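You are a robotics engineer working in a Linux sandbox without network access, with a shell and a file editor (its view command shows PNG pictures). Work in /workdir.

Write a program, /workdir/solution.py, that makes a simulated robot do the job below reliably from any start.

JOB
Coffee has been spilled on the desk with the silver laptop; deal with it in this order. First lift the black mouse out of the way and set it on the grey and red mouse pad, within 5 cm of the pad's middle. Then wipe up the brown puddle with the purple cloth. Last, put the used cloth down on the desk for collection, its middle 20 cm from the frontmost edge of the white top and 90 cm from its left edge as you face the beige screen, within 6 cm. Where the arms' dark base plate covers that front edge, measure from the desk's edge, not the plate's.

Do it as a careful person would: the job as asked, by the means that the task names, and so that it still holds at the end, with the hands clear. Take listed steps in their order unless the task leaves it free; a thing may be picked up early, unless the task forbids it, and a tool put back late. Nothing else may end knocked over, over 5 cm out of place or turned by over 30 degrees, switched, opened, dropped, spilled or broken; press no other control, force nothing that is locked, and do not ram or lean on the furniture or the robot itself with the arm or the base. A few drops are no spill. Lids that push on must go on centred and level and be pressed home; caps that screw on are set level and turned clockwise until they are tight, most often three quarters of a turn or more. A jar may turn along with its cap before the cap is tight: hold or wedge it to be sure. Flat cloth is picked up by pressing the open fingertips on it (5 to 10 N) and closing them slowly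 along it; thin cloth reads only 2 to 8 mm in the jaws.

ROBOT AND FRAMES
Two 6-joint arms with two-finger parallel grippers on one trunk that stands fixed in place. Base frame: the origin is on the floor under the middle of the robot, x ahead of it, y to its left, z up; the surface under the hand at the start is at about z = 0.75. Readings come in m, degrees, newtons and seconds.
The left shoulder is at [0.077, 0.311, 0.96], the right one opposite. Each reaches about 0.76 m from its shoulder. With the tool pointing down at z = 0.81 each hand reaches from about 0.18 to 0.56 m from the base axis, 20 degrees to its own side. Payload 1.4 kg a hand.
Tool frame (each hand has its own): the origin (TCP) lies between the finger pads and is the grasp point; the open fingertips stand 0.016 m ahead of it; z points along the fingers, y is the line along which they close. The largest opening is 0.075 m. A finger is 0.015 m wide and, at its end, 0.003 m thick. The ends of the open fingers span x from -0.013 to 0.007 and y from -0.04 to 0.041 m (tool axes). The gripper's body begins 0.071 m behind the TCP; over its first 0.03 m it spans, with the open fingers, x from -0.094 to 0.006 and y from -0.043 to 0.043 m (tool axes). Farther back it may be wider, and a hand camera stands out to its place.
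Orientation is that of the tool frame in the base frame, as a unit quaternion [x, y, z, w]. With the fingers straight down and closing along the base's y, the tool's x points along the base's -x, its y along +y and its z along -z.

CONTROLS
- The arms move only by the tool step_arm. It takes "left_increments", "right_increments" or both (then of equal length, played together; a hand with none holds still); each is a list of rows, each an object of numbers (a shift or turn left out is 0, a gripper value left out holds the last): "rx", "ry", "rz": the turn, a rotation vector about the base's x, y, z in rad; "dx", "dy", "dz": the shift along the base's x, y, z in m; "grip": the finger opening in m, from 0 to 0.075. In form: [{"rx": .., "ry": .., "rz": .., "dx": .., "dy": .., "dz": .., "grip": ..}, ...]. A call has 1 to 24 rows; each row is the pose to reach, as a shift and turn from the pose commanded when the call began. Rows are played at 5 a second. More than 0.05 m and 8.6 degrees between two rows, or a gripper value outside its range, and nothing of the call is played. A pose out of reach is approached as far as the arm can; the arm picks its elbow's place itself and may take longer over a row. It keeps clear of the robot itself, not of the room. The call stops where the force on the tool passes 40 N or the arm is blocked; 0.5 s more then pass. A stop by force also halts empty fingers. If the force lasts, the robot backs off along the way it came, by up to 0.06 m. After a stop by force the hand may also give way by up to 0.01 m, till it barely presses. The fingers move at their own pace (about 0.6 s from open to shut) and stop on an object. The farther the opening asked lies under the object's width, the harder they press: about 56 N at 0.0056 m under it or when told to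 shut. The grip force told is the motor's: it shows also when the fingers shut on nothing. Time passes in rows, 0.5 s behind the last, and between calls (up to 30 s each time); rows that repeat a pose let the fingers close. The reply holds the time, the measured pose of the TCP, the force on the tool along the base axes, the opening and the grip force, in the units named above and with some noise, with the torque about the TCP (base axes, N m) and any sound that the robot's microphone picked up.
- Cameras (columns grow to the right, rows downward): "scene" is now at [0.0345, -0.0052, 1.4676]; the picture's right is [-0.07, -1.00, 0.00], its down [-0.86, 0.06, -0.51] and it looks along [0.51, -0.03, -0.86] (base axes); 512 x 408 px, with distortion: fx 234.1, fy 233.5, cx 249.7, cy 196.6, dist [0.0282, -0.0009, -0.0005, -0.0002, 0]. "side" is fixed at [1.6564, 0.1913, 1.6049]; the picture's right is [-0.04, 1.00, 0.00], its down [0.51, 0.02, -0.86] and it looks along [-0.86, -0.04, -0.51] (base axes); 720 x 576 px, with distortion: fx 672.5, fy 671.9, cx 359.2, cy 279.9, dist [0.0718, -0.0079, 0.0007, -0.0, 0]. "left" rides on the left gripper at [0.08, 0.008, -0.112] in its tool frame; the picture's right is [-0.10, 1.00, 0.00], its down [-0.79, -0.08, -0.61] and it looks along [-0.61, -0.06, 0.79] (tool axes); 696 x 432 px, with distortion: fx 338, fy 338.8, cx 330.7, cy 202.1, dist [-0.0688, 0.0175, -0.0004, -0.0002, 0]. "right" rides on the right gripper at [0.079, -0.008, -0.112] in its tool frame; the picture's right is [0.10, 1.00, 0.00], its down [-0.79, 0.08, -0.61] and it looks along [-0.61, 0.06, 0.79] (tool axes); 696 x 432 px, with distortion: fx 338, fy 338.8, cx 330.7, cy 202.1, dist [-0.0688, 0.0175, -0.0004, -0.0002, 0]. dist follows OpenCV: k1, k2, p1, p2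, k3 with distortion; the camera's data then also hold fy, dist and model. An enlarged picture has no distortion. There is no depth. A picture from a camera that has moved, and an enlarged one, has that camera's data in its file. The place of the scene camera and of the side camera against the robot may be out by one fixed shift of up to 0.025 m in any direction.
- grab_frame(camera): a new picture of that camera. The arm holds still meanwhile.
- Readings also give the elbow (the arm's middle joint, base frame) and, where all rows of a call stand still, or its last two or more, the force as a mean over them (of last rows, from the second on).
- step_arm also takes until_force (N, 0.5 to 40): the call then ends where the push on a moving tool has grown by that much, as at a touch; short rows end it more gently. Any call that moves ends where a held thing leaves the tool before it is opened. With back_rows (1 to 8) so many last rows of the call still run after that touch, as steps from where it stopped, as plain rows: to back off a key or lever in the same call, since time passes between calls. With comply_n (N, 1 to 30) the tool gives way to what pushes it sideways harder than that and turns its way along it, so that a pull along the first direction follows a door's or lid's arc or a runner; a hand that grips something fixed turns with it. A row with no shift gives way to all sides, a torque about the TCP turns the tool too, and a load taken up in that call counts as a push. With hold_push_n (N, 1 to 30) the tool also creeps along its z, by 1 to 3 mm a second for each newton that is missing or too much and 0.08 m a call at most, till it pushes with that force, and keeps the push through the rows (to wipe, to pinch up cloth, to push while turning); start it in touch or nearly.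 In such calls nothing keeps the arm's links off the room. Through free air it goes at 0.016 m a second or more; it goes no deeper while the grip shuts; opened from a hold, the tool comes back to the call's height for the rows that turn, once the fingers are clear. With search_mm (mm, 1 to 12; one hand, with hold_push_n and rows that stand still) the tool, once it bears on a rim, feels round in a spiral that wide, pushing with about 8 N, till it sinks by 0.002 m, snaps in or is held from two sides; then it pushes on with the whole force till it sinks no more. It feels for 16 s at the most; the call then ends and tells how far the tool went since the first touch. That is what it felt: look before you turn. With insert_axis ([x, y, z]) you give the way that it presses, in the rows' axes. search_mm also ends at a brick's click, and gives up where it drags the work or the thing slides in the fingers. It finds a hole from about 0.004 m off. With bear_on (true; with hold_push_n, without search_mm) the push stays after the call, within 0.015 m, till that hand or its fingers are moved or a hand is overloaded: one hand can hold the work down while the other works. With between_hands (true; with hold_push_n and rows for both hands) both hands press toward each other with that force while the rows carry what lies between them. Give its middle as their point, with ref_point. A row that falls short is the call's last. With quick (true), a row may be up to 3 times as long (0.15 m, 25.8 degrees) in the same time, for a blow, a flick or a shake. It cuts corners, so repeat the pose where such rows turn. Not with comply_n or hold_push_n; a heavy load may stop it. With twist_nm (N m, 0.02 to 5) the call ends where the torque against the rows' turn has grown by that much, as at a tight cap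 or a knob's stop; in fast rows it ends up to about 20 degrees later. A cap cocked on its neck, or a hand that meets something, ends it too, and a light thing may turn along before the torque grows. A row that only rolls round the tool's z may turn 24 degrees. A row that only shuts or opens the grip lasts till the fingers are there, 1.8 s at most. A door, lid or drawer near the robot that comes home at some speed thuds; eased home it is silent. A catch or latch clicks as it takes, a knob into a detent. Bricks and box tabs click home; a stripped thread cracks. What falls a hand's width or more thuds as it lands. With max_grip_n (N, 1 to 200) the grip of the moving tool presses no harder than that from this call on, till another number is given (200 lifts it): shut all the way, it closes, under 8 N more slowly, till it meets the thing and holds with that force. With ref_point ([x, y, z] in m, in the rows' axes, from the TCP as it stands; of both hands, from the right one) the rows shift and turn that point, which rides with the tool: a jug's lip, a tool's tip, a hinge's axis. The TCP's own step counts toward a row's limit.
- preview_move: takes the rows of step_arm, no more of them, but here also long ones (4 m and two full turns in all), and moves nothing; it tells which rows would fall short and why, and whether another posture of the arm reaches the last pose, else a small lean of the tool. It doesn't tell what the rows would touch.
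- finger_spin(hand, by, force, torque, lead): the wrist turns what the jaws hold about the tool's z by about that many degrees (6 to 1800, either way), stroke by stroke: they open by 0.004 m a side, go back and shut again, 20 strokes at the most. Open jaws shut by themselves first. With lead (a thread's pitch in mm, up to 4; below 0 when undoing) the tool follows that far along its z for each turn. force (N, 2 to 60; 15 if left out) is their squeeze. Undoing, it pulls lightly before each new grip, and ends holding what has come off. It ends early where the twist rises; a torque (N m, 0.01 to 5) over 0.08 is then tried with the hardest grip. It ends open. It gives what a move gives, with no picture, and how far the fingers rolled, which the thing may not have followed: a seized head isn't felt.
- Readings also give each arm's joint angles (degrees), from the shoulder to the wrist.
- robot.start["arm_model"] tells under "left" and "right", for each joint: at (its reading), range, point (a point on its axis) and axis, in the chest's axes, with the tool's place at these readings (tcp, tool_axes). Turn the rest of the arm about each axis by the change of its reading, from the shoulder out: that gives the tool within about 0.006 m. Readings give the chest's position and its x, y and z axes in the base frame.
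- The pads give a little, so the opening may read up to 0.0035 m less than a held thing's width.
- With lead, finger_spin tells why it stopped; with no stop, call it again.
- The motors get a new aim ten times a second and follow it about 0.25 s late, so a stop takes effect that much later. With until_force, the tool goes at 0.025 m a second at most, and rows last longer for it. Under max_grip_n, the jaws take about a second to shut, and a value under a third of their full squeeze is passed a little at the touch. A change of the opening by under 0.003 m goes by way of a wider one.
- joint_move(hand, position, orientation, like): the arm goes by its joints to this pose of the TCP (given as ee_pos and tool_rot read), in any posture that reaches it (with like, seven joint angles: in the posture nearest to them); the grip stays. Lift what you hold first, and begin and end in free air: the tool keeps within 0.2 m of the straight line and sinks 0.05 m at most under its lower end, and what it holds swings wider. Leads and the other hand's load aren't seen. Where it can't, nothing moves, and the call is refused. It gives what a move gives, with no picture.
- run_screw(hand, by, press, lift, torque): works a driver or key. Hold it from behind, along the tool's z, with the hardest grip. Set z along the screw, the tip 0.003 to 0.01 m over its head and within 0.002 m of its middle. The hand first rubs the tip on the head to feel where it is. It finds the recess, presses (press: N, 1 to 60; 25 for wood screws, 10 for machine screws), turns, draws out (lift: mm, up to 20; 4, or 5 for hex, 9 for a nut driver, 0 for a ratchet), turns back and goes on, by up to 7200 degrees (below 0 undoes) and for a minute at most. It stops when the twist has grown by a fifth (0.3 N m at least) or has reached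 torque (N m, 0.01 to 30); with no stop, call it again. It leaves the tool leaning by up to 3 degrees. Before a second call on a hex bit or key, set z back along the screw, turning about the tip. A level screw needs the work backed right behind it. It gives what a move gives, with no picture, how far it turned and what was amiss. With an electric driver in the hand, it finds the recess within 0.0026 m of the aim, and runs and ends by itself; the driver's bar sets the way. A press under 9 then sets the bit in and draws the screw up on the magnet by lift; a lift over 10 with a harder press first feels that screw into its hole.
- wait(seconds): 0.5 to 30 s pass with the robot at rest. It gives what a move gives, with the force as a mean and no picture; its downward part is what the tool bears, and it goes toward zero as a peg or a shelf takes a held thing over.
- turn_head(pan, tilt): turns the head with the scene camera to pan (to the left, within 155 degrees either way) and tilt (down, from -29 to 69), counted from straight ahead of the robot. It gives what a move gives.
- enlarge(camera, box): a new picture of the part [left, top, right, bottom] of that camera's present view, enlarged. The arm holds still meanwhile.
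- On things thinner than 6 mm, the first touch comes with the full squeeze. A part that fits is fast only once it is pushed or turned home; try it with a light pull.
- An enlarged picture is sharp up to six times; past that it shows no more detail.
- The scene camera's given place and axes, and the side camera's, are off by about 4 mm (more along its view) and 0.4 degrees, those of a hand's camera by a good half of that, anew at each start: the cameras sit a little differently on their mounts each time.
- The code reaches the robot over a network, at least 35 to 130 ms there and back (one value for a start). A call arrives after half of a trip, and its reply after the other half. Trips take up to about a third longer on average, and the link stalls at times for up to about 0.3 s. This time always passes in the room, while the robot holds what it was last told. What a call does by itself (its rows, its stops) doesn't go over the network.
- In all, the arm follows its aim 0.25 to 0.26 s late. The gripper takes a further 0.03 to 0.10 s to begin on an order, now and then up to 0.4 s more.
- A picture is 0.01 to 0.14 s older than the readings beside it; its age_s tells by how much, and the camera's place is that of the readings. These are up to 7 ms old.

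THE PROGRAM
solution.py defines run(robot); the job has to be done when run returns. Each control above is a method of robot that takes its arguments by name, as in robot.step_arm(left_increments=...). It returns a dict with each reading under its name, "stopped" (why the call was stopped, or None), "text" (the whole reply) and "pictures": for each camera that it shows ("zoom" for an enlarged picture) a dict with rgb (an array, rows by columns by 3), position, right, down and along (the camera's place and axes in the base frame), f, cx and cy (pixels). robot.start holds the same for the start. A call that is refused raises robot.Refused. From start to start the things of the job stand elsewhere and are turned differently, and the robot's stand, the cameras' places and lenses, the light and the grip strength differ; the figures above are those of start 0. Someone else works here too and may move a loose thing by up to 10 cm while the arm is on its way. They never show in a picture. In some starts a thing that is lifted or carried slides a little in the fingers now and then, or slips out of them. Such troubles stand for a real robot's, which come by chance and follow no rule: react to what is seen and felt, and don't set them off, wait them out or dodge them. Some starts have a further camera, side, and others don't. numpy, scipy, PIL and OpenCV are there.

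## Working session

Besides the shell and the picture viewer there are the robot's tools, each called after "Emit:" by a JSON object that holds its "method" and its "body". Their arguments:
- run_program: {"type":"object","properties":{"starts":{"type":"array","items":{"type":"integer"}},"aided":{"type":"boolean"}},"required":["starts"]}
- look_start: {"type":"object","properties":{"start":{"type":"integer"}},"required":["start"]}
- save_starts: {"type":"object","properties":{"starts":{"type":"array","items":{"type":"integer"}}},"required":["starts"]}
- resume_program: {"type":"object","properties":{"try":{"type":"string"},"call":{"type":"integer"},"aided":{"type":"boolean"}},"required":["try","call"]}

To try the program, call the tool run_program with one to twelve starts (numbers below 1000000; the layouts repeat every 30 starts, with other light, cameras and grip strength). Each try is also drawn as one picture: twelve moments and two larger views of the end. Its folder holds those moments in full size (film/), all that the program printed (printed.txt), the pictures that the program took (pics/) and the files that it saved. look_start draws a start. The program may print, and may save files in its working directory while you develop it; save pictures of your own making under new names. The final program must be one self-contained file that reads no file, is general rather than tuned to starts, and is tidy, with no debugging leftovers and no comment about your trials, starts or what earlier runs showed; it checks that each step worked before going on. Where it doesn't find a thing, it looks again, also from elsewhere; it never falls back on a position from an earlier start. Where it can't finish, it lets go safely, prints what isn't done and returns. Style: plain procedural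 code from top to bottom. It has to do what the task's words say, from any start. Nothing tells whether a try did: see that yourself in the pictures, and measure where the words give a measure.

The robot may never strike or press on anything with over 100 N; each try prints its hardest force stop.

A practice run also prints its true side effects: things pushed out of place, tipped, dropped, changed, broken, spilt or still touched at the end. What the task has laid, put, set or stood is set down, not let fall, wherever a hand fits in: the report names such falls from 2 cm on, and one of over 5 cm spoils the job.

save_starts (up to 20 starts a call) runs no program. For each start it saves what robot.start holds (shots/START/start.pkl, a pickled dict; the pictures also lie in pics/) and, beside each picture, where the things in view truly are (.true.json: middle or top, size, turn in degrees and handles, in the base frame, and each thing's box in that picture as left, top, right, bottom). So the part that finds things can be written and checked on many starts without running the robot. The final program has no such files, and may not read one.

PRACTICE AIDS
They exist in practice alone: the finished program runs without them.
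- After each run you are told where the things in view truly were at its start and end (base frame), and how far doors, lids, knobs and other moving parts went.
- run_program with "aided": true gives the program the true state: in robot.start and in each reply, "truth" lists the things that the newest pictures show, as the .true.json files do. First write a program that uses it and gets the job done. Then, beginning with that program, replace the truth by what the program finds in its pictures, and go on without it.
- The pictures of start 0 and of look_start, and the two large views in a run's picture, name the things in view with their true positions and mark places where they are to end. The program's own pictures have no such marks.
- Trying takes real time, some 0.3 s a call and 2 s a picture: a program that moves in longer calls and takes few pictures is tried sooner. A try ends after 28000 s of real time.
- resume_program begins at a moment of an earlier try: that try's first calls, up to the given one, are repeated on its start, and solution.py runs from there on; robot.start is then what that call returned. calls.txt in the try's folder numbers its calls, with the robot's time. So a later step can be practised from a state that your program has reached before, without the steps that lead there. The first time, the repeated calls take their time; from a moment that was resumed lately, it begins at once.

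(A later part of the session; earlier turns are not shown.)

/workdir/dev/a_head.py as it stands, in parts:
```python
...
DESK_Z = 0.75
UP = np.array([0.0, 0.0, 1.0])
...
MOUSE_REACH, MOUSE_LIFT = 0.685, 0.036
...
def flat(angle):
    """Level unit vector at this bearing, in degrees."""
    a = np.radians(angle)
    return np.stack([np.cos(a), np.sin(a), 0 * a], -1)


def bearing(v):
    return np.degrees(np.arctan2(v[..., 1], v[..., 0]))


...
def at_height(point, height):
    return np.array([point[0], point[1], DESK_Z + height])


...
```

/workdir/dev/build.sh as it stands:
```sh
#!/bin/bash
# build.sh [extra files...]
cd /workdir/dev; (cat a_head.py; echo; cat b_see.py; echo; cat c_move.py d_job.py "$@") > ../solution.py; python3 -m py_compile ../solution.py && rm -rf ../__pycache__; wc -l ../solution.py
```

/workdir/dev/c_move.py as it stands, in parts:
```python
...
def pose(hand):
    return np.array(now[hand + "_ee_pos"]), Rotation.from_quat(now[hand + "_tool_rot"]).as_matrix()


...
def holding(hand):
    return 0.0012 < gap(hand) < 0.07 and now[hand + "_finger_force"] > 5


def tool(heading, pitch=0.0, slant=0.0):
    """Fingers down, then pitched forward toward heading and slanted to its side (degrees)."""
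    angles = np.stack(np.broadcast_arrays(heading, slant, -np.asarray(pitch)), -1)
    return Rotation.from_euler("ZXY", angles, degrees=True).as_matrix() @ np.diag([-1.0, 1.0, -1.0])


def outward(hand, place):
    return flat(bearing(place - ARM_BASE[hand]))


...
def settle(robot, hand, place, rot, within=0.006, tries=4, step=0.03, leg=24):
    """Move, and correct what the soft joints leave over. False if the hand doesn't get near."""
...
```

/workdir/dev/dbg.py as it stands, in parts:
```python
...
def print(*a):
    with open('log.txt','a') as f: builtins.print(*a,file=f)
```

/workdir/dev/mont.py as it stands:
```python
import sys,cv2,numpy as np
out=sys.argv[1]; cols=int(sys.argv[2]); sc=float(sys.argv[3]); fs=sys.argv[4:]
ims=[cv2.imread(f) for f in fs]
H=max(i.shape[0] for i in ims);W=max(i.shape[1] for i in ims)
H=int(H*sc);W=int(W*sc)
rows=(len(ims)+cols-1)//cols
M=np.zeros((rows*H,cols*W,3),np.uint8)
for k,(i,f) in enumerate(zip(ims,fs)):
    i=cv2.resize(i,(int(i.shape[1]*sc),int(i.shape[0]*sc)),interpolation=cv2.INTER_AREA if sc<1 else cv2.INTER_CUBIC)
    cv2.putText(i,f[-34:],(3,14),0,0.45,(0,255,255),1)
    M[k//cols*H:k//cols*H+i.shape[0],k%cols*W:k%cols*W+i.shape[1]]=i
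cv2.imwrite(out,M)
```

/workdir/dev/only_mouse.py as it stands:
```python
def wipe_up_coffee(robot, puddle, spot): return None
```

Emit:
{"method": "run_program", "body": {"starts": [60,64,31,38,42,48]}}

```text
start 60: the program ran to its end; ended at 168 s after 106 calls; force stops 0; side effects: none; picture: runs/009_start60/film.png
truly, at the start (base frame, m): mouse middle [0.6, 0.266, 0.768], turned 156.0 degrees; mouse pad middle [0.643, -0.054, 0.751], its own corners [[0.538, 0.073, 0.752], [0.538, -0.18, 0.752], [0.749, -0.18, 0.752], [0.749, 0.072, 0.752]], 100% lying open; purple cloth middle [0.672, -0.333, 0.757], its own corners [[0.772, -0.418, 0.752], [0.774, -0.413, 0.755], [0.773, -0.409, 0.759], [0.76, -0.418, 0.763]], 26% lying open; desk front strip top [0.296, 0.295, 0.75], turned -90.0 degrees; USB stick middle [0.5, 0.694, 0.754], turned 0.0 degrees; right mouse button middle [0.574, 0.243, 0.773], turned to -0.0 degrees (shut 0.0, open 2.0); surface cleaner bottle trigger middle [0.691, 0.721, 0.93], turned to -0.0 degrees (shut 0.0, open 20.0); scroll wheel middle [0.588, 0.238, 0.774], turned to 0.0 degrees (shut 0.0, open 360.0); left mouse button middle [0.599, 0.232, 0.774], turned to -0.0 degrees (shut 0.0, open 2.0); surface cleaner bottle middle [0.68, 0.75, 0.862], turned 110.0 degrees
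truly, at the end (base frame, m): mouse middle [0.64, -0.048, 0.772], turned 60.0 degrees; mouse pad middle [0.643, -0.054, 0.751], its own corners [[0.539, 0.072, 0.752], [0.538, -0.18, 0.752], [0.749, -0.18, 0.752], [0.749, 0.072, 0.752]], 100% lying open; purple cloth middle [0.369, -0.058, 0.771], its own corners [[0.362, -0.035, 0.752], [0.465, -0.068, 0.753], [0.468, -0.06, 0.755], [0.488, -0.065, 0.752]], 21% lying open; desk front strip top [0.296, 0.295, 0.75], turned -90.0 degrees
truly, parts that move: right mouse button turns from 0 (shut) to 2 (open) degrees: -0 at the start, -0 to -0 on the way, -0 at the end; surface cleaner bottle trigger turns from 0 (shut) to 20 (open) degrees: -0 at the start, -0 to -0 on the way, -0 at the end; scroll wheel turns from 0 (shut) to 360 (open) degrees: 0 at the start, 0 to 0 on the way, 0 at the end; left mouse button turns from 0 (shut) to 2 (open) degrees: -0 at the start, -0 to -0 on the way, -0 at the end; laptop lid turns from 0 (shut) to 130 (open) degrees: -0 at the start, -0 to -0 on the way, -0 at the end
Done: mouse on the pad, coffee wiped up, cloth put down.

start 64: the program ran to its end; ended at 192 s after 143 calls; force stops 0; side effects: none; picture: runs/009_start64/film.png
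truly, at the start (base frame, m): mouse middle [0.693, 0.055, 0.768], turned 30.0 degrees; mouse pad middle [0.594, -0.104, 0.751], its own corners [[0.609, 0.06, 0.752], [0.43, -0.119, 0.752], [0.579, -0.267, 0.752], [0.757, -0.089, 0.752]], 100% lying open; purple cloth middle [0.416, -0.322, 0.757], its own corners [[0.427, -0.452, 0.752], [0.432, -0.45, 0.755], [0.434, -0.447, 0.759], [0.419, -0.444, 0.763]], 26% lying open; desk front strip top [0.595, 0.388, 0.75], turned -135.0 degrees; left mouse button middle [0.666, 0.076, 0.774], turned to -0.0 degrees (shut 0.0, open 2.0); scroll wheel middle [0.678, 0.082, 0.774], turned to -0.0 degrees (shut 0.0, open 360.0); right mouse button middle [0.69, 0.09, 0.773], turned to -0.0 degrees (shut 0.0, open 2.0)
truly, at the end (base frame, m): mouse middle [0.601, -0.106, 0.77], turned 53.0 degrees; mouse pad middle [0.594, -0.104, 0.751], its own corners [[0.609, 0.06, 0.752], [0.43, -0.119, 0.752], [0.579, -0.267, 0.752], [0.757, -0.089, 0.756]], 100% lying open; purple cloth middle [0.42, 0.099, 0.775], its own corners [[0.424, 0.084, 0.762], [0.44, 0.074, 0.767], [0.454, 0.072, 0.771], [0.497, 0.065, 0.752]], 16% lying open; desk front strip top [0.595, 0.388, 0.75], turned -135.0 degrees
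truly, parts that move: left mouse button turns from 0 (shut) to 2 (open) degrees: -0 at the start, -0 to -0 on the way, -0 at the end; scroll wheel turns from 0 (shut) to 360 (open) degrees: -0 at the start, -0 to -0 on the way, -0 at the end; right mouse button turns from 0 (shut) to 2 (open) degrees: -0 at the start, -0 to -0 on the way, -0 at the end; laptop lid turns from 0 (shut) to 130 (open) degrees: -0 at the start, -0 to -0 on the way, -0 at the end
Done: mouse on the pad, coffee wiped up, cloth put down.

start 31: the program ran to its end; ended at 151 s after 101 calls; force stops 0; side effects: none; picture: runs/009_start31/film.png
truly, at the start (base frame, m): mouse middle [0.554, 0.248, 0.768], turned -169.0 degrees; mouse pad middle [0.643, -0.104, 0.751], its own corners [[0.538, 0.023, 0.752], [0.538, -0.23, 0.752], [0.749, -0.23, 0.752], [0.749, 0.022, 0.752]], 100% lying open; purple cloth middle [0.672, -0.383, 0.757], its own corners [[0.772, -0.468, 0.752], [0.774, -0.463, 0.755], [0.773, -0.459, 0.759], [0.76, -0.468, 0.763]], 26% lying open; desk front strip top [0.296, 0.245, 0.75], turned -90.0 degrees; USB stick middle [0.5, 0.644, 0.754], turned 0.0 degrees; right mouse button middle [0.545, 0.214, 0.773], turned to -0.0 degrees (shut 0.0, open 2.0); scroll wheel middle [0.56, 0.217, 0.774], turned to 0.0 degrees (shut 0.0, open 360.0); left mouse button middle [0.573, 0.219, 0.774], turned to -0.0 degrees (shut 0.0, open 2.0)
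truly, at the end (base frame, m): mouse middle [0.633, -0.091, 0.77], turned -127.0 degrees; mouse pad middle [0.643, -0.104, 0.751], its own corners [[0.538, 0.023, 0.752], [0.538, -0.23, 0.752], [0.749, -0.23, 0.752], [0.749, 0.022, 0.752]], 100% lying open; purple cloth middle [0.36, -0.097, 0.768], its own corners [[0.418, -0.109, 0.753], [0.471, -0.085, 0.752], [0.474, -0.076, 0.752], [0.473, -0.085, 0.757]], 21% lying open; desk front strip top [0.296, 0.245, 0.75], turned -90.0 degrees; USB stick middle [0.5, 0.644, 0.754], turned 0.0 degrees
truly, parts that move: right mouse button turns from 0 (shut) to 2 (open) degrees: -0 at the start, -0 to -0 on the way, -0 at the end; scroll wheel turns from 0 (shut) to 360 (open) degrees: 0 at the start, 0 to 0 on the way, 0 at the end; left mouse button turns from 0 (shut) to 2 (open) degrees: -0 at the start, -0 to -0 on the way, -0 at the end; surface cleaner bottle trigger turns from 0 (shut) to 20 (open) degrees: -0 at the start, -0 to -0 on the way, -0 at the end; laptop lid turns from 0 (shut) to 130 (open) degrees: -0 at the start, -0 to -0 on the way, -0 at the end
Done: mouse on the pad, coffee wiped up, cloth put down.

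start 38: the program ran to its end; ended at 183 s after 123 calls; force stops 0; side effects: none; picture: runs/009_start38/film.png
truly, at the start (base frame, m): mouse middle [0.707, 0.368, 0.768], turned 113.0 degrees; mouse pad middle [0.593, -0.004, 0.751], its own corners [[0.488, 0.123, 0.752], [0.488, -0.13, 0.752], [0.699, -0.13, 0.752], [0.699, 0.122, 0.752]], 100% lying open; purple cloth middle [0.622, -0.283, 0.757], its own corners [[0.722, -0.368, 0.752], [0.724, -0.363, 0.755], [0.723, -0.359, 0.759], [0.71, -0.368, 0.763]], 26% lying open; desk front strip top [0.246, 0.345, 0.75], turned -90.0 degrees; USB stick middle [0.45, 0.744, 0.754], turned 0.0 degrees
truly, at the end (base frame, m): mouse middle [0.6, 0.003, 0.773], turned 54.0 degrees; mouse pad middle [0.593, -0.004, 0.751], its own corners [[0.488, 0.123, 0.752], [0.488, -0.13, 0.752], [0.699, -0.13, 0.752], [0.699, 0.122, 0.752]], 100% lying open; purple cloth middle [0.322, -0.005, 0.771], its own corners [[0.361, 0.027, 0.752], [0.369, -0.029, 0.752], [0.421, -0.005, 0.752], [0.419, -0.008, 0.758]], 18% lying open; desk front strip top [0.246, 0.345, 0.75], turned -90.0 degrees
truly, parts that move: left mouse button turns from 0 (shut) to 2 (open) degrees: -0 at the start, -0 to -0 on the way, -0 at the end; scroll wheel turns from 0 (shut) to 360 (open) degrees: 0 at the start, 0 to 0 on the way, 0 at the end; right mouse button turns from 0 (shut) to 2 (open) degrees: -0 at the start, -0 to -0 on the way, -0 at the end; laptop lid turns from 0 (shut) to 130 (open) degrees: -0 at the start, -0 to -0 on the way, -0 at the end; surface cleaner bottle trigger turns from 0 (shut) to 20 (open) degrees: -0 at the start, -0 to -0 on the way, -0 at the end
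Done: mouse on the pad, coffee wiped up, cloth put down.

start 42: the program ran to its end; ended at 159 s after 111 calls; force stops 0; side effects: none; picture: runs/009_start42/film.png
truly, at the start (base frame, m): mouse middle [0.64, 0.196, 0.768], turned 41.0 degrees; mouse pad middle [0.593, -0.104, 0.751], its own corners [[0.488, 0.023, 0.752], [0.488, -0.23, 0.752], [0.699, -0.23, 0.752], [0.699, 0.022, 0.752]], 100% lying open; purple cloth middle [0.622, -0.383, 0.757], its own corners [[0.722, -0.468, 0.752], [0.724, -0.463, 0.755], [0.723, -0.459, 0.759], [0.71, -0.468, 0.763]], 26% lying open; desk front strip top [0.246, 0.245, 0.75], turned -90.0 degrees; USB stick middle [0.45, 0.644, 0.754], turned 0.0 degrees; surface cleaner bottle trigger middle [0.641, 0.671, 0.93], turned to -0.0 degrees (shut 0.0, open 20.0); left mouse button middle [0.609, 0.211, 0.774], turned to -0.0 degrees (shut 0.0, open 2.0); scroll wheel middle [0.62, 0.219, 0.774], turned to -0.0 degrees (shut 0.0, open 360.0)
truly, at the end (base frame, m): mouse middle [0.602, -0.101, 0.77], turned 54.0 degrees; mouse pad middle [0.593, -0.104, 0.751], its own corners [[0.488, 0.023, 0.752], [0.488, -0.23, 0.752], [0.699, -0.23, 0.752], [0.699, 0.022, 0.752]], 100% lying open; purple cloth middle [0.324, -0.108, 0.771], its own corners [[0.395, -0.057, 0.752], [0.435, -0.09, 0.752], [0.441, -0.088, 0.754], [0.44, -0.098, 0.757]], 22% lying open; desk front strip top [0.246, 0.245, 0.75], turned -90.0 degrees; USB stick middle [0.45, 0.644, 0.754], turned 0.0 degrees
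truly, parts that move: surface cleaner bottle trigger turns from 0 (shut) to 20 (open) degrees: -0 at the start, -0 to -0 on the way, -0 at the end; left mouse button turns from 0 (shut) to 2 (open) degrees: -0 at the start, -0 to -0 on the way, -0 at the end; scroll wheel turns from 0 (shut) to 360 (open) degrees: -0 at the start, -0 to -0 on the way, -0 at the end; right mouse button turns from 0 (shut) to 2 (open) degrees: -0 at the start, -0 to -0 on the way, -0 at the end; laptop lid turns from 0 (shut) to 130 (open) degrees: -0 at the start, -0 to -0 on the way, -0 at the end
Done: mouse on the pad, coffee wiped up, cloth put down.

start 48: the program ran to its end; ended at 187 s after 118 calls; force stops 0; side effects: none; picture: runs/009_start48/film.png
truly, at the start (base frame, m): mouse middle [0.642, 0.283, 0.768], turned 147.0 degrees; mouse pad middle [0.593, -0.054, 0.751], its own corners [[0.488, 0.073, 0.752], [0.488, -0.18, 0.752], [0.699, -0.18, 0.752], [0.699, 0.072, 0.752]], 100% lying open; purple cloth middle [0.622, -0.333, 0.757], its own corners [[0.722, -0.418, 0.752], [0.724, -0.413, 0.755], [0.723, -0.409, 0.759], [0.71, -0.418, 0.763]], 26% lying open; desk front strip top [0.246, 0.295, 0.75], turned -90.0 degrees; USB stick middle [0.45, 0.694, 0.754], turned 0.0 degrees; right mouse button middle [0.613, 0.264, 0.773], turned to -0.0 degrees (shut 0.0, open 2.0)
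truly, at the end (base frame, m): mouse middle [0.606, -0.044, 0.773], turned 53.0 degrees; mouse pad middle [0.593, -0.054, 0.751], its own corners [[0.488, 0.073, 0.752], [0.488, -0.18, 0.752], [0.699, -0.18, 0.752], [0.699, 0.072, 0.752]], 100% lying open; purple cloth middle [0.309, -0.047, 0.77], its own corners [[0.369, -0.009, 0.752], [0.415, -0.076, 0.752], [0.416, -0.061, 0.753], [0.419, -0.06, 0.756]], 20% lying open; desk front strip top [0.246, 0.295, 0.75], turned -90.0 degrees; USB stick middle [0.45, 0.694, 0.754], turned 0.0 degrees
truly, parts that move: right mouse button turns from 0 (shut) to 2 (open) degrees: -0 at the start, -0 to -0 on the way, -0 at the end; scroll wheel turns from 0 (shut) to 360 (open) degrees: 0 at the start, 0 to 0 on the way, 0 at the end; left mouse button turns from 0 (shut) to 2 (open) degrees: -0 at the start, -0 to -0 on the way, -0 at the end; laptop lid turns from 0 (shut) to 130 (open) degrees: -0 at the start, -0 to -0 on the way, -0 at the end
Done: mouse on the pad, coffee wiped up, cloth put down.
```

View /workdir/runs/009_start60/film.png

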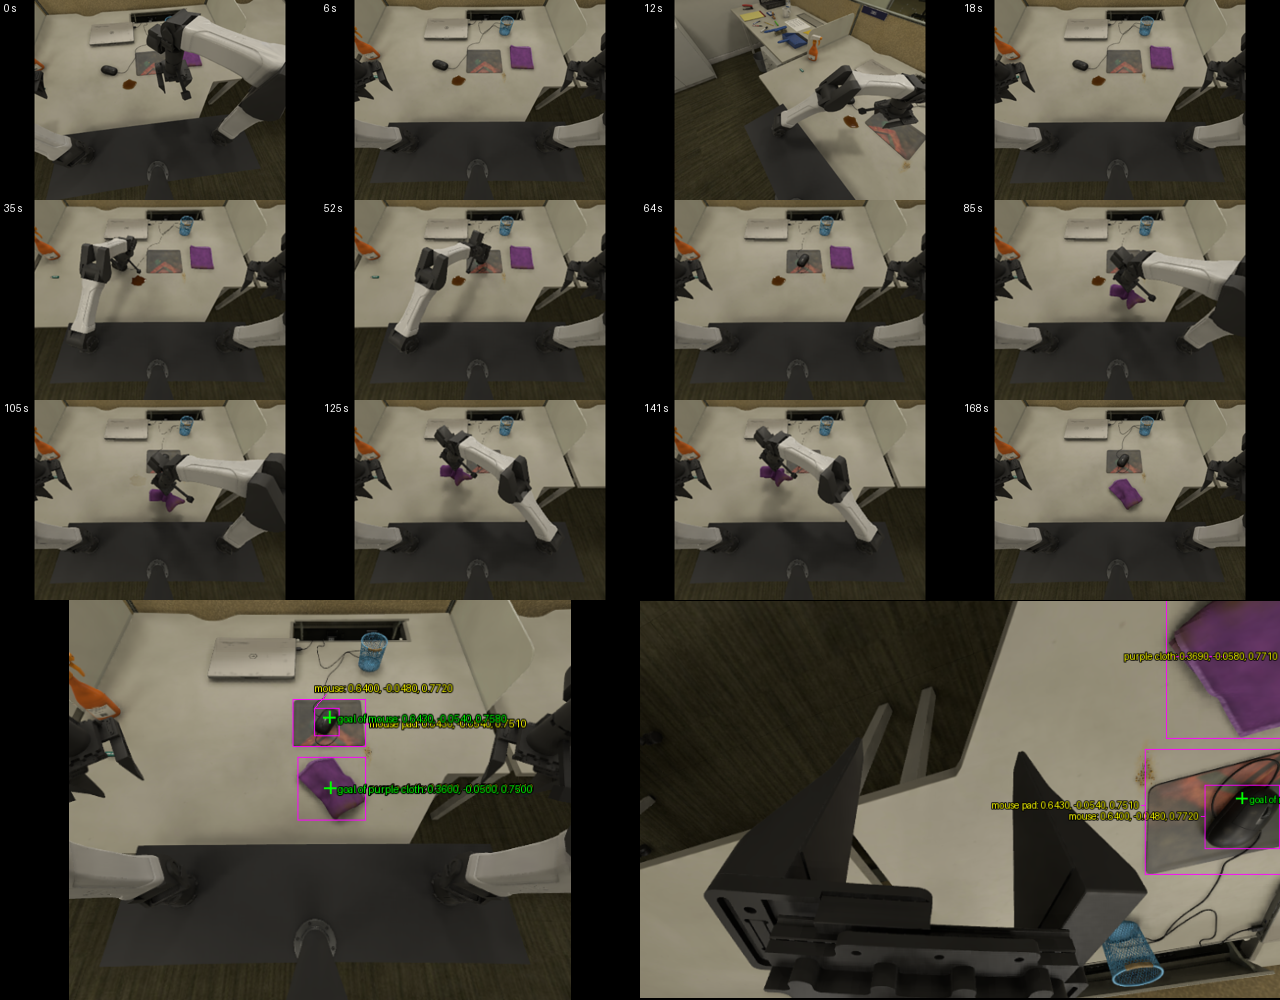

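```bash
cd /workdir; ls runs/009_start60 runs/009_start60/pics runs/009_start60/film; sed -n '/find_puddle/,$p' runs/009_start60/log.txt | cut -c1-220
```

```text
runs/009_start60:
arm.jsonl
calls.txt
film
film.png
log.txt
pics
printed.txt
solution.py

runs/009_start60/film:
00_0s.png
01_6s.png
02_12s.png
03_18s.png
04_35s.png
05_52s.png
06_64s.png
07_85s.png
08_105s.png
09_125s.png
10_141s.png
11_168s.png

runs/009_start60/pics:
000_left.json
000_left.png
000_right.json
000_right.png
000_scene.json
000_scene.png
000_side.json
000_side.png
005_scene.json
005_scene.png
006_scene.json
006_scene.png
007_zoom.json
007_zoom.png
011_scene.json
011_scene.png
012_scene.json
012_scene.png
016_scene.json
016_scene.png
017_zoom.json
017_zoom.png
018_zoom.json
018_zoom.png
020_left.json
020_left.png
023_left.json
023_left.png
059_zoom.json
059_zoom.png
060_zoom.json
060_zoom.png
061_zoom.json
061_zoom.png
062_zoom.json
062_zoom.png
063_zoom.json
063_zoom.png
067_zoom.json
067_zoom.png
090_zoom.json
090_zoom.png
101_zoom.json
101_zoom.png
116_zoom.json
116_zoom.png
128_zoom.json
128_zoom.png
129_zoom.json
129_zoom.png
130_zoom.json
130_zoom.png
  = find_puddle 1106pts@[0.468, 0.13, 0.75] 0.1s
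  = find_pad {'middle': [0.6388, -0.053, 0.75], 'axis': 91.0967} 0.2s
  = find_cloth {'middle': [0.6675, -0.3291, 0.75]} 0.1s
>> pick_cloth ['right', {'middle': [0.6675, -0.3291, 0.75]}]
    68.9 r n=14 p=[ 0.629 -0.33   0.871] e=[-3.4 -3.1  1.1] lat=-3.2 er=0.5 tilt=35 F=[-12.5, 0.4, 0.2] gap=0.0749 gf=0.2  
    70.3 r n=4 p=[ 0.653 -0.328  0.81 ] e=[ 0.1  0.7 -0.4] lat=0.7 er=0.3 tilt=35 F=[-10.4, -0.2, 0.7] gap=0.0749 gf=0.0  
  = cloth_still_there True 0.1s
>> touch_down ['right', [0.6525, -0.3284, 0.75], 'rot', 0.05]
    71.4 r n=1 p=[ 0.653 -0.328  0.805] e=[0.8 0.4 1.5] lat=0.4 er=0.2 tilt=35 F=[-8.8, -0.5, 2.9] gap=0.0749 gf=0.1  
    72.2 r n=1 p=[ 0.656 -0.328  0.804] e=[3.2 0.2 4.8] lat=0.3 er=0.6 tilt=36 F=[-8.5, -1.6, 1.6] gap=0.0749 gf=0.1  
<< touch_down None 0.0s
>> press ['right', 5.5]
    73.7 r n=4 p=[ 0.658 -0.328  0.782]  tilt=38 F=[4.4, -1.8, 4.2] gap=0.0749 gf=0.1  
<< press [-0.0084, 0.0004, -0.032] 0.0s
    77.9 r n=8 p=[ 0.662 -0.326  0.783]  tilt=39 F=[0.0, -0.2, 2.9] gap=0.0118 gf=56.1  
    79.3 r n=4 p=[ 0.649 -0.325  0.801]  tilt=34 F=[6.6, -1.2, -3.1] gap=0.0118 gf=55.9  
    81.2 r n=6 p=[ 0.625 -0.327  0.912] e=[2.7 0.1 2.2] lat=0.2 er=0.4 tilt=35 F=[2.2, 1.2, -1.1] gap=0.0118 gf=56.0  
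<< pick_cloth True 0.2s
    85.4 r n=18 p=[ 0.309 -0.047  0.919] e=[ 6.1 -3.   9.3] lat=-6.5 er=3.2 tilt=21 F=[2.6, 2.3, -1.2] gap=0.0115 gf=54.4  
>> rub ['right', '1106pts@[0.468, 0.13, 0.75]', {'middle': [0.6388, -0.053, 0.75], 'axis': 91.0967}]
    88.0 r n=10 p=[0.448 0.127 0.917] e=[ 0.4 -2.8  6.8] lat=-2.2 er=0.7 tilt=33 F=[-9.6, -11.0, -2.8] gap=0.0114 gf=53.7  
    89.8 r n=6 p=[0.449 0.132 0.813] e=[1.5 2.7 8.3] lat=0.7 er=0.8 tilt=37 F=[-2.0, -1.4, 2.4] gap=0.0115 gf=53.7  
>> touch_down ['right', [0.4471, 0.1298, 0.75], 'rot', 0.04]
    90.7 r n=1 p=[0.448 0.129 0.805] e=[ 0.6 -0.9 -2.2] lat=-1.1 er=0.4 tilt=36 F=[-5.3, -3.2, 2.1] gap=0.0115 gf=53.6  
    91.5 r n=1 p=[0.447 0.13  0.799] e=[ 0.   0.2 -0.4] lat=0.1 er=0.3 tilt=36 F=[-4.6, -4.9, 2.0] gap=0.0115 gf=53.5  
    92.3 r n=1 p=[0.447 0.132 0.797] e=[0.2 1.9 4.2] lat=1.1 er=0.4 tilt=36 F=[-5.2, -4.8, 3.0] gap=0.0115 gf=54.0  
<< touch_down None 0.0s
>> press ['right', 6]
    93.8 r n=4 p=[0.453 0.14  0.79 ]  tilt=40 F=[0.6, 1.6, 8.3] gap=0.0115 gf=53.6  
<< press [-0.0058, -0.0065, -0.033] 0.0s
    99.2 r n=24 p=[0.464 0.152 0.791]  tilt=45 F=[4.0, 5.2, 5.1] gap=0.0115 gf=53.7  
    100.6 r n=4 p=[0.446 0.133 0.797]  tilt=36 F=[4.5, 5.2, -3.1] gap=0.0115 gf=53.8  
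    102.3 r n=5 p=[0.444 0.128 0.926] e=[-2.7 -2.3 15.8] lat=0.5 er=0.4 tilt=33 F=[-7.0, -8.0, -1.9] gap=0.0116 gf=53.3  
<< rub True 0.1s
    104.7 r n=9 p=[ 0.3   -0.042  0.898] e=[ -2.4   2.3 -11.5] lat=3.3 er=1.7 tilt=18 F=[3.6, 6.1, 0.2] gap=0.0116 gf=54.0  
  = find_smears 1918pts@[0.47, 0.132, 0.75] 0.0s
>> rub ['right', '1918pts@[0.47, 0.132, 0.75]', {'middle': [0.6388, -0.053, 0.75], 'axis': 91.0967}]
    107.5 r n=10 p=[0.453 0.13  0.912] e=[ 3.2 -2.6  2.2] lat=-4.1 er=0.2 tilt=33 F=[-10.3, -11.7, -3.2] gap=0.0116 gf=54.1  
    109.3 r n=6 p=[0.45  0.135 0.81 ] e=[0.1 2.6 4.8] lat=1.7 er=0.8 tilt=38 F=[3.4, 2.8, 1.1] gap=0.0116 gf=54.6  
>> touch_down ['right', [0.4498, 0.1325, 0.75], 'rot', 0.04]
    110.1 r n=1 p=[0.45  0.135 0.809] e=[0.  2.3 4.8] lat=1.5 er=0.9 tilt=38 F=[1.8, 1.5, 2.6] gap=0.0116 gf=54.2  
<< touch_down None 0.0s
>> press ['right', 6]
    111.6 r n=4 p=[0.455 0.137 0.794]  tilt=41 F=[1.4, 2.6, 8.1] gap=0.0116 gf=53.3  
<< press [-0.0062, -0.0068, -0.0334] 0.0s
    117.0 r n=24 p=[0.456 0.146 0.79 ]  tilt=43 F=[6.0, 7.0, 1.4] gap=0.0116 gf=53.8  
    118.4 r n=4 p=[0.443 0.129 0.806]  tilt=36 F=[-2.0, -2.3, -2.8] gap=0.0116 gf=54.0  
    120.1 r n=5 p=[0.454 0.134 0.926] e=[ 4.1  1.1 16.5] lat=-2.3 er=1.5 tilt=35 F=[-6.8, -8.2, -4.4] gap=0.0116 gf=54.1  
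<< rub True 0.1s
    122.7 r n=10 p=[ 0.301 -0.041  0.903] e=[-1.5  3.  -7. ] lat=3.1 er=1.0 tilt=19 F=[5.1, 4.8, -0.3] gap=0.0116 gf=54.5  
  = find_smears [] 0.0s
>> rub ['right', '1106pts@[0.468, 0.13, 0.75]', {'middle': [0.6388, -0.053, 0.75], 'axis': 91.0967}]
    125.5 r n=10 p=[0.448 0.127 0.916] e=[ 1.3 -2.8  5.5] lat=-2.9 er=0.5 tilt=33 F=[-9.6, -10.1, -4.0] gap=0.0116 gf=53.8  
    127.3 r n=6 p=[0.451 0.133 0.814] e=[3.7 2.8 9.5] lat=-0.9 er=1.1 tilt=37 F=[2.9, 2.8, 1.5] gap=0.0116 gf=54.5  
>> touch_down ['right', [0.4471, 0.1298, 0.75], 'rot', 0.04]
    128.1 r n=1 p=[0.448 0.13  0.806] e=[ 1.4  0.4 -2.1] lat=-0.8 er=0.3 tilt=36 F=[-2.8, -3.2, 1.3] gap=0.0115 gf=54.7  
    129.0 r n=1 p=[0.448 0.131 0.804] e=[0.9 1.5 3.4] lat=0.3 er=0.6 tilt=37 F=[-3.6, -3.1, 2.8] gap=0.0115 gf=54.1  
    129.9 r n=1 p=[0.449 0.132 0.8  ] e=[2.2 2.4 2.7] lat=-0.0 er=1.0 tilt=37 F=[-2.2, -2.8, 4.2] gap=0.0115 gf=54.6  
    130.7 r n=1 p=[0.449 0.132 0.799] e=[2.2 1.7 4.3] lat=-0.5 er=0.9 tilt=37 F=[-2.5, -2.9, 4.5] gap=0.0115 gf=54.1  
<< touch_down None 0.0s
>> press ['right', 6]
    132.1 r n=4 p=[0.453 0.136 0.792]  tilt=40 F=[1.3, 1.7, 11.6] gap=0.0115 gf=54.1  
<< press [-0.0061, -0.0066, -0.0331] 0.0s
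    137.6 r n=24 p=[0.464 0.148 0.789]  tilt=44 F=[6.4, 6.0, 3.8] gap=0.0116 gf=54.2  
    139.0 r n=4 p=[0.443 0.125 0.795]  tilt=34 F=[-2.1, -0.7, -1.0] gap=0.0116 gf=54.6  
    140.9 r n=5 p=[0.443 0.127 0.916] e=[-3.8 -2.9  5.5] lat=0.9 er=0.6 tilt=32 F=[1.6, 0.7, 0.2] gap=0.0116 gf=54.3  
<< rub True 0.1s
    143.4 r n=9 p=[ 0.302 -0.042  0.907] e=[-0.4  2.7 -2.7] lat=2.1 er=0.9 tilt=19 F=[4.3, 6.2, -0.2] gap=0.0116 gf=54.6  
  = find_smears [] 0.0s
>> lay_cloth ['right', [0.3605, -0.0545, 0.75]]
    144.8 r n=3 p=[ 0.358 -0.055  0.911] e=[-2.9 -0.8  0.9] lat=1.2 er=1.6 tilt=21 F=[-4.0, -2.0, -2.1] gap=0.0116 gf=54.9  
    147.0 r n=8 p=[ 0.361 -0.051  0.81 ] e=[0.9 3.9 5.5] lat=2.5 er=0.8 tilt=21 F=[0.3, -0.1, 3.2] gap=0.0116 gf=54.1  
>> touch_down ['right', [0.3605, -0.0545, 0.75], 'rot', 0.025]
    147.9 r n=1 p=[ 0.362 -0.053  0.804] e=[ 1.7  1.1 -0.1] lat=-0.2 er=0.4 tilt=20 F=[1.1, 2.9, 1.9] gap=0.0116 gf=54.4  
    148.8 r n=1 p=[ 0.363 -0.053  0.801] e=[2.3 1.1 2.8] lat=-0.6 er=0.4 tilt=20 F=[-0.1, 1.0, 3.3] gap=0.0116 gf=54.9  
    149.6 r n=1 p=[ 0.362 -0.054  0.796] e=[1.9 0.7 0.9] lat=-0.7 er=0.4 tilt=20 F=[-2.9, -2.5, 3.8] gap=0.0116 gf=54.7  
    150.6 r n=1 p=[ 0.362 -0.053  0.792] e=[1.5 1.5 2. ] lat=0.2 er=0.8 tilt=21 F=[-3.9, -2.8, 5.0] gap=0.0116 gf=54.0  
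<< touch_down None 0.0s
    161.6 r n=3 p=[ 0.36  -0.056  0.788]  tilt=20 F=[-0.5, 0.0, 2.3] gap=0.0754 gf=0.0  
<< lay_cloth None 0.1s
    163.4 r n=6 p=[ 0.354 -0.062  0.876] e=[ -5.7  -6.7 -14.2] lat=-1.9 er=2.9 tilt=17 F=[-0.6, -1.2, -3.4] gap=0.0754 gf=0.1  
    166.7 r n=13 p=[ 0.254 -0.401  1.004] e=[0.2 2.5 4. ] lat=2.3 er=1.2 tilt=1 F=[-3.1, 4.3, -4.1] gap=0.0754 gf=0.1  
  = find_cloth {'middle': [0.3769, -0.0514, 0.75]} 0.1s
  = find_pad {'middle': [0.6388, -0.053, 0.75], 'axis': 91.1014} 0.2s
  = find_mouse_roughly [{'middle': [0.613, -0.0447, 0.75], 'axis': 133.8705}] 0.2s
  = fit_dark_shape [[0.6347, -0.0474, 149.6795], 0.6389] 0.0s
  = fit_dark_shape [[0.634, -0.0466, 331.6259], 0.5417] 0.0s
  = find_mouse {'middle': [0.6347, -0.0474, 0.75], 'axis': 149.6795, 'share': 0.6389} 0.1s
```

```bash
cd /workdir; tail -12 runs/009_start60/calls.txt | cut -c1-200; for s in 60 38 48 64 31 42; do ls runs/009_start$s/pics/*zoom.png | tail -1; done > /tmp/l; python3 dev/mont.py /tmp/m.png 3 0.6 $(cat /tmp/l)
```

```text
95 144.8 s step_arm
96 147.0 s step_arm
97 147.9 s step_arm
98 148.8 s step_arm
99 149.6 s step_arm
100 150.6 s step_arm
101 161.6 s step_arm
102 163.4 s step_arm
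103 166.7 s step_arm
104 166.8 s enlarge
105 167.0 s enlarge
106 167.6 s enlarge
```

View /tmp/m.png

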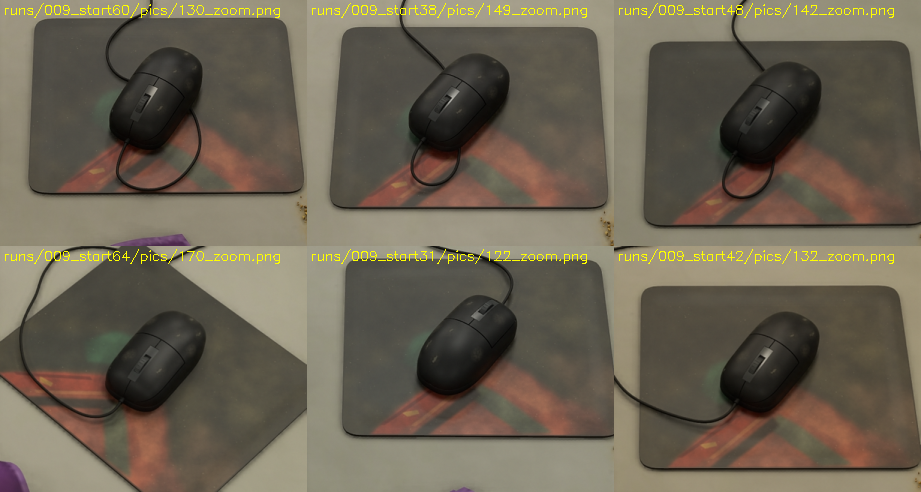

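```bash
cd /workdir/dev; cat > x_arc.py <<'E'

import os as _os
def carry_mouse(robot, hand, grasp, goal):
    H=[0.07,0.10,0.14][_os.urandom(1)[0]%3]; B=[0.03,0.1][_os.urandom(1)[0]%2]
    print('variant',H,B,grasp['nose_in'])
    start, rot = pose(hand)
    if not settle(robot, hand, start + MOUSE_LIFT * UP, rot, 0.004, step=0.012):
        return
    out = outward(hand, goal)
    place, rot = at_height(goal + grasp["along"] * out, start[2] - DESK_Z), tool(bearing(out), grasp["pitch"])
    back=flat(bearing(start-place))
    for p in (place+B*back+H*UP, place+0.03*UP):
        if not (settle(robot, hand, p, rot, step=0.02, leg=5) and holding(hand)):
            return
    settle(robot, hand, place + 0.012 * UP, rot, 0.003, 3, step=0.008)
E
echo >> only_mouse.py; ./build.sh x_arc.py trace.py only_mouse.py
```

```text
1029 ../solution.py
```

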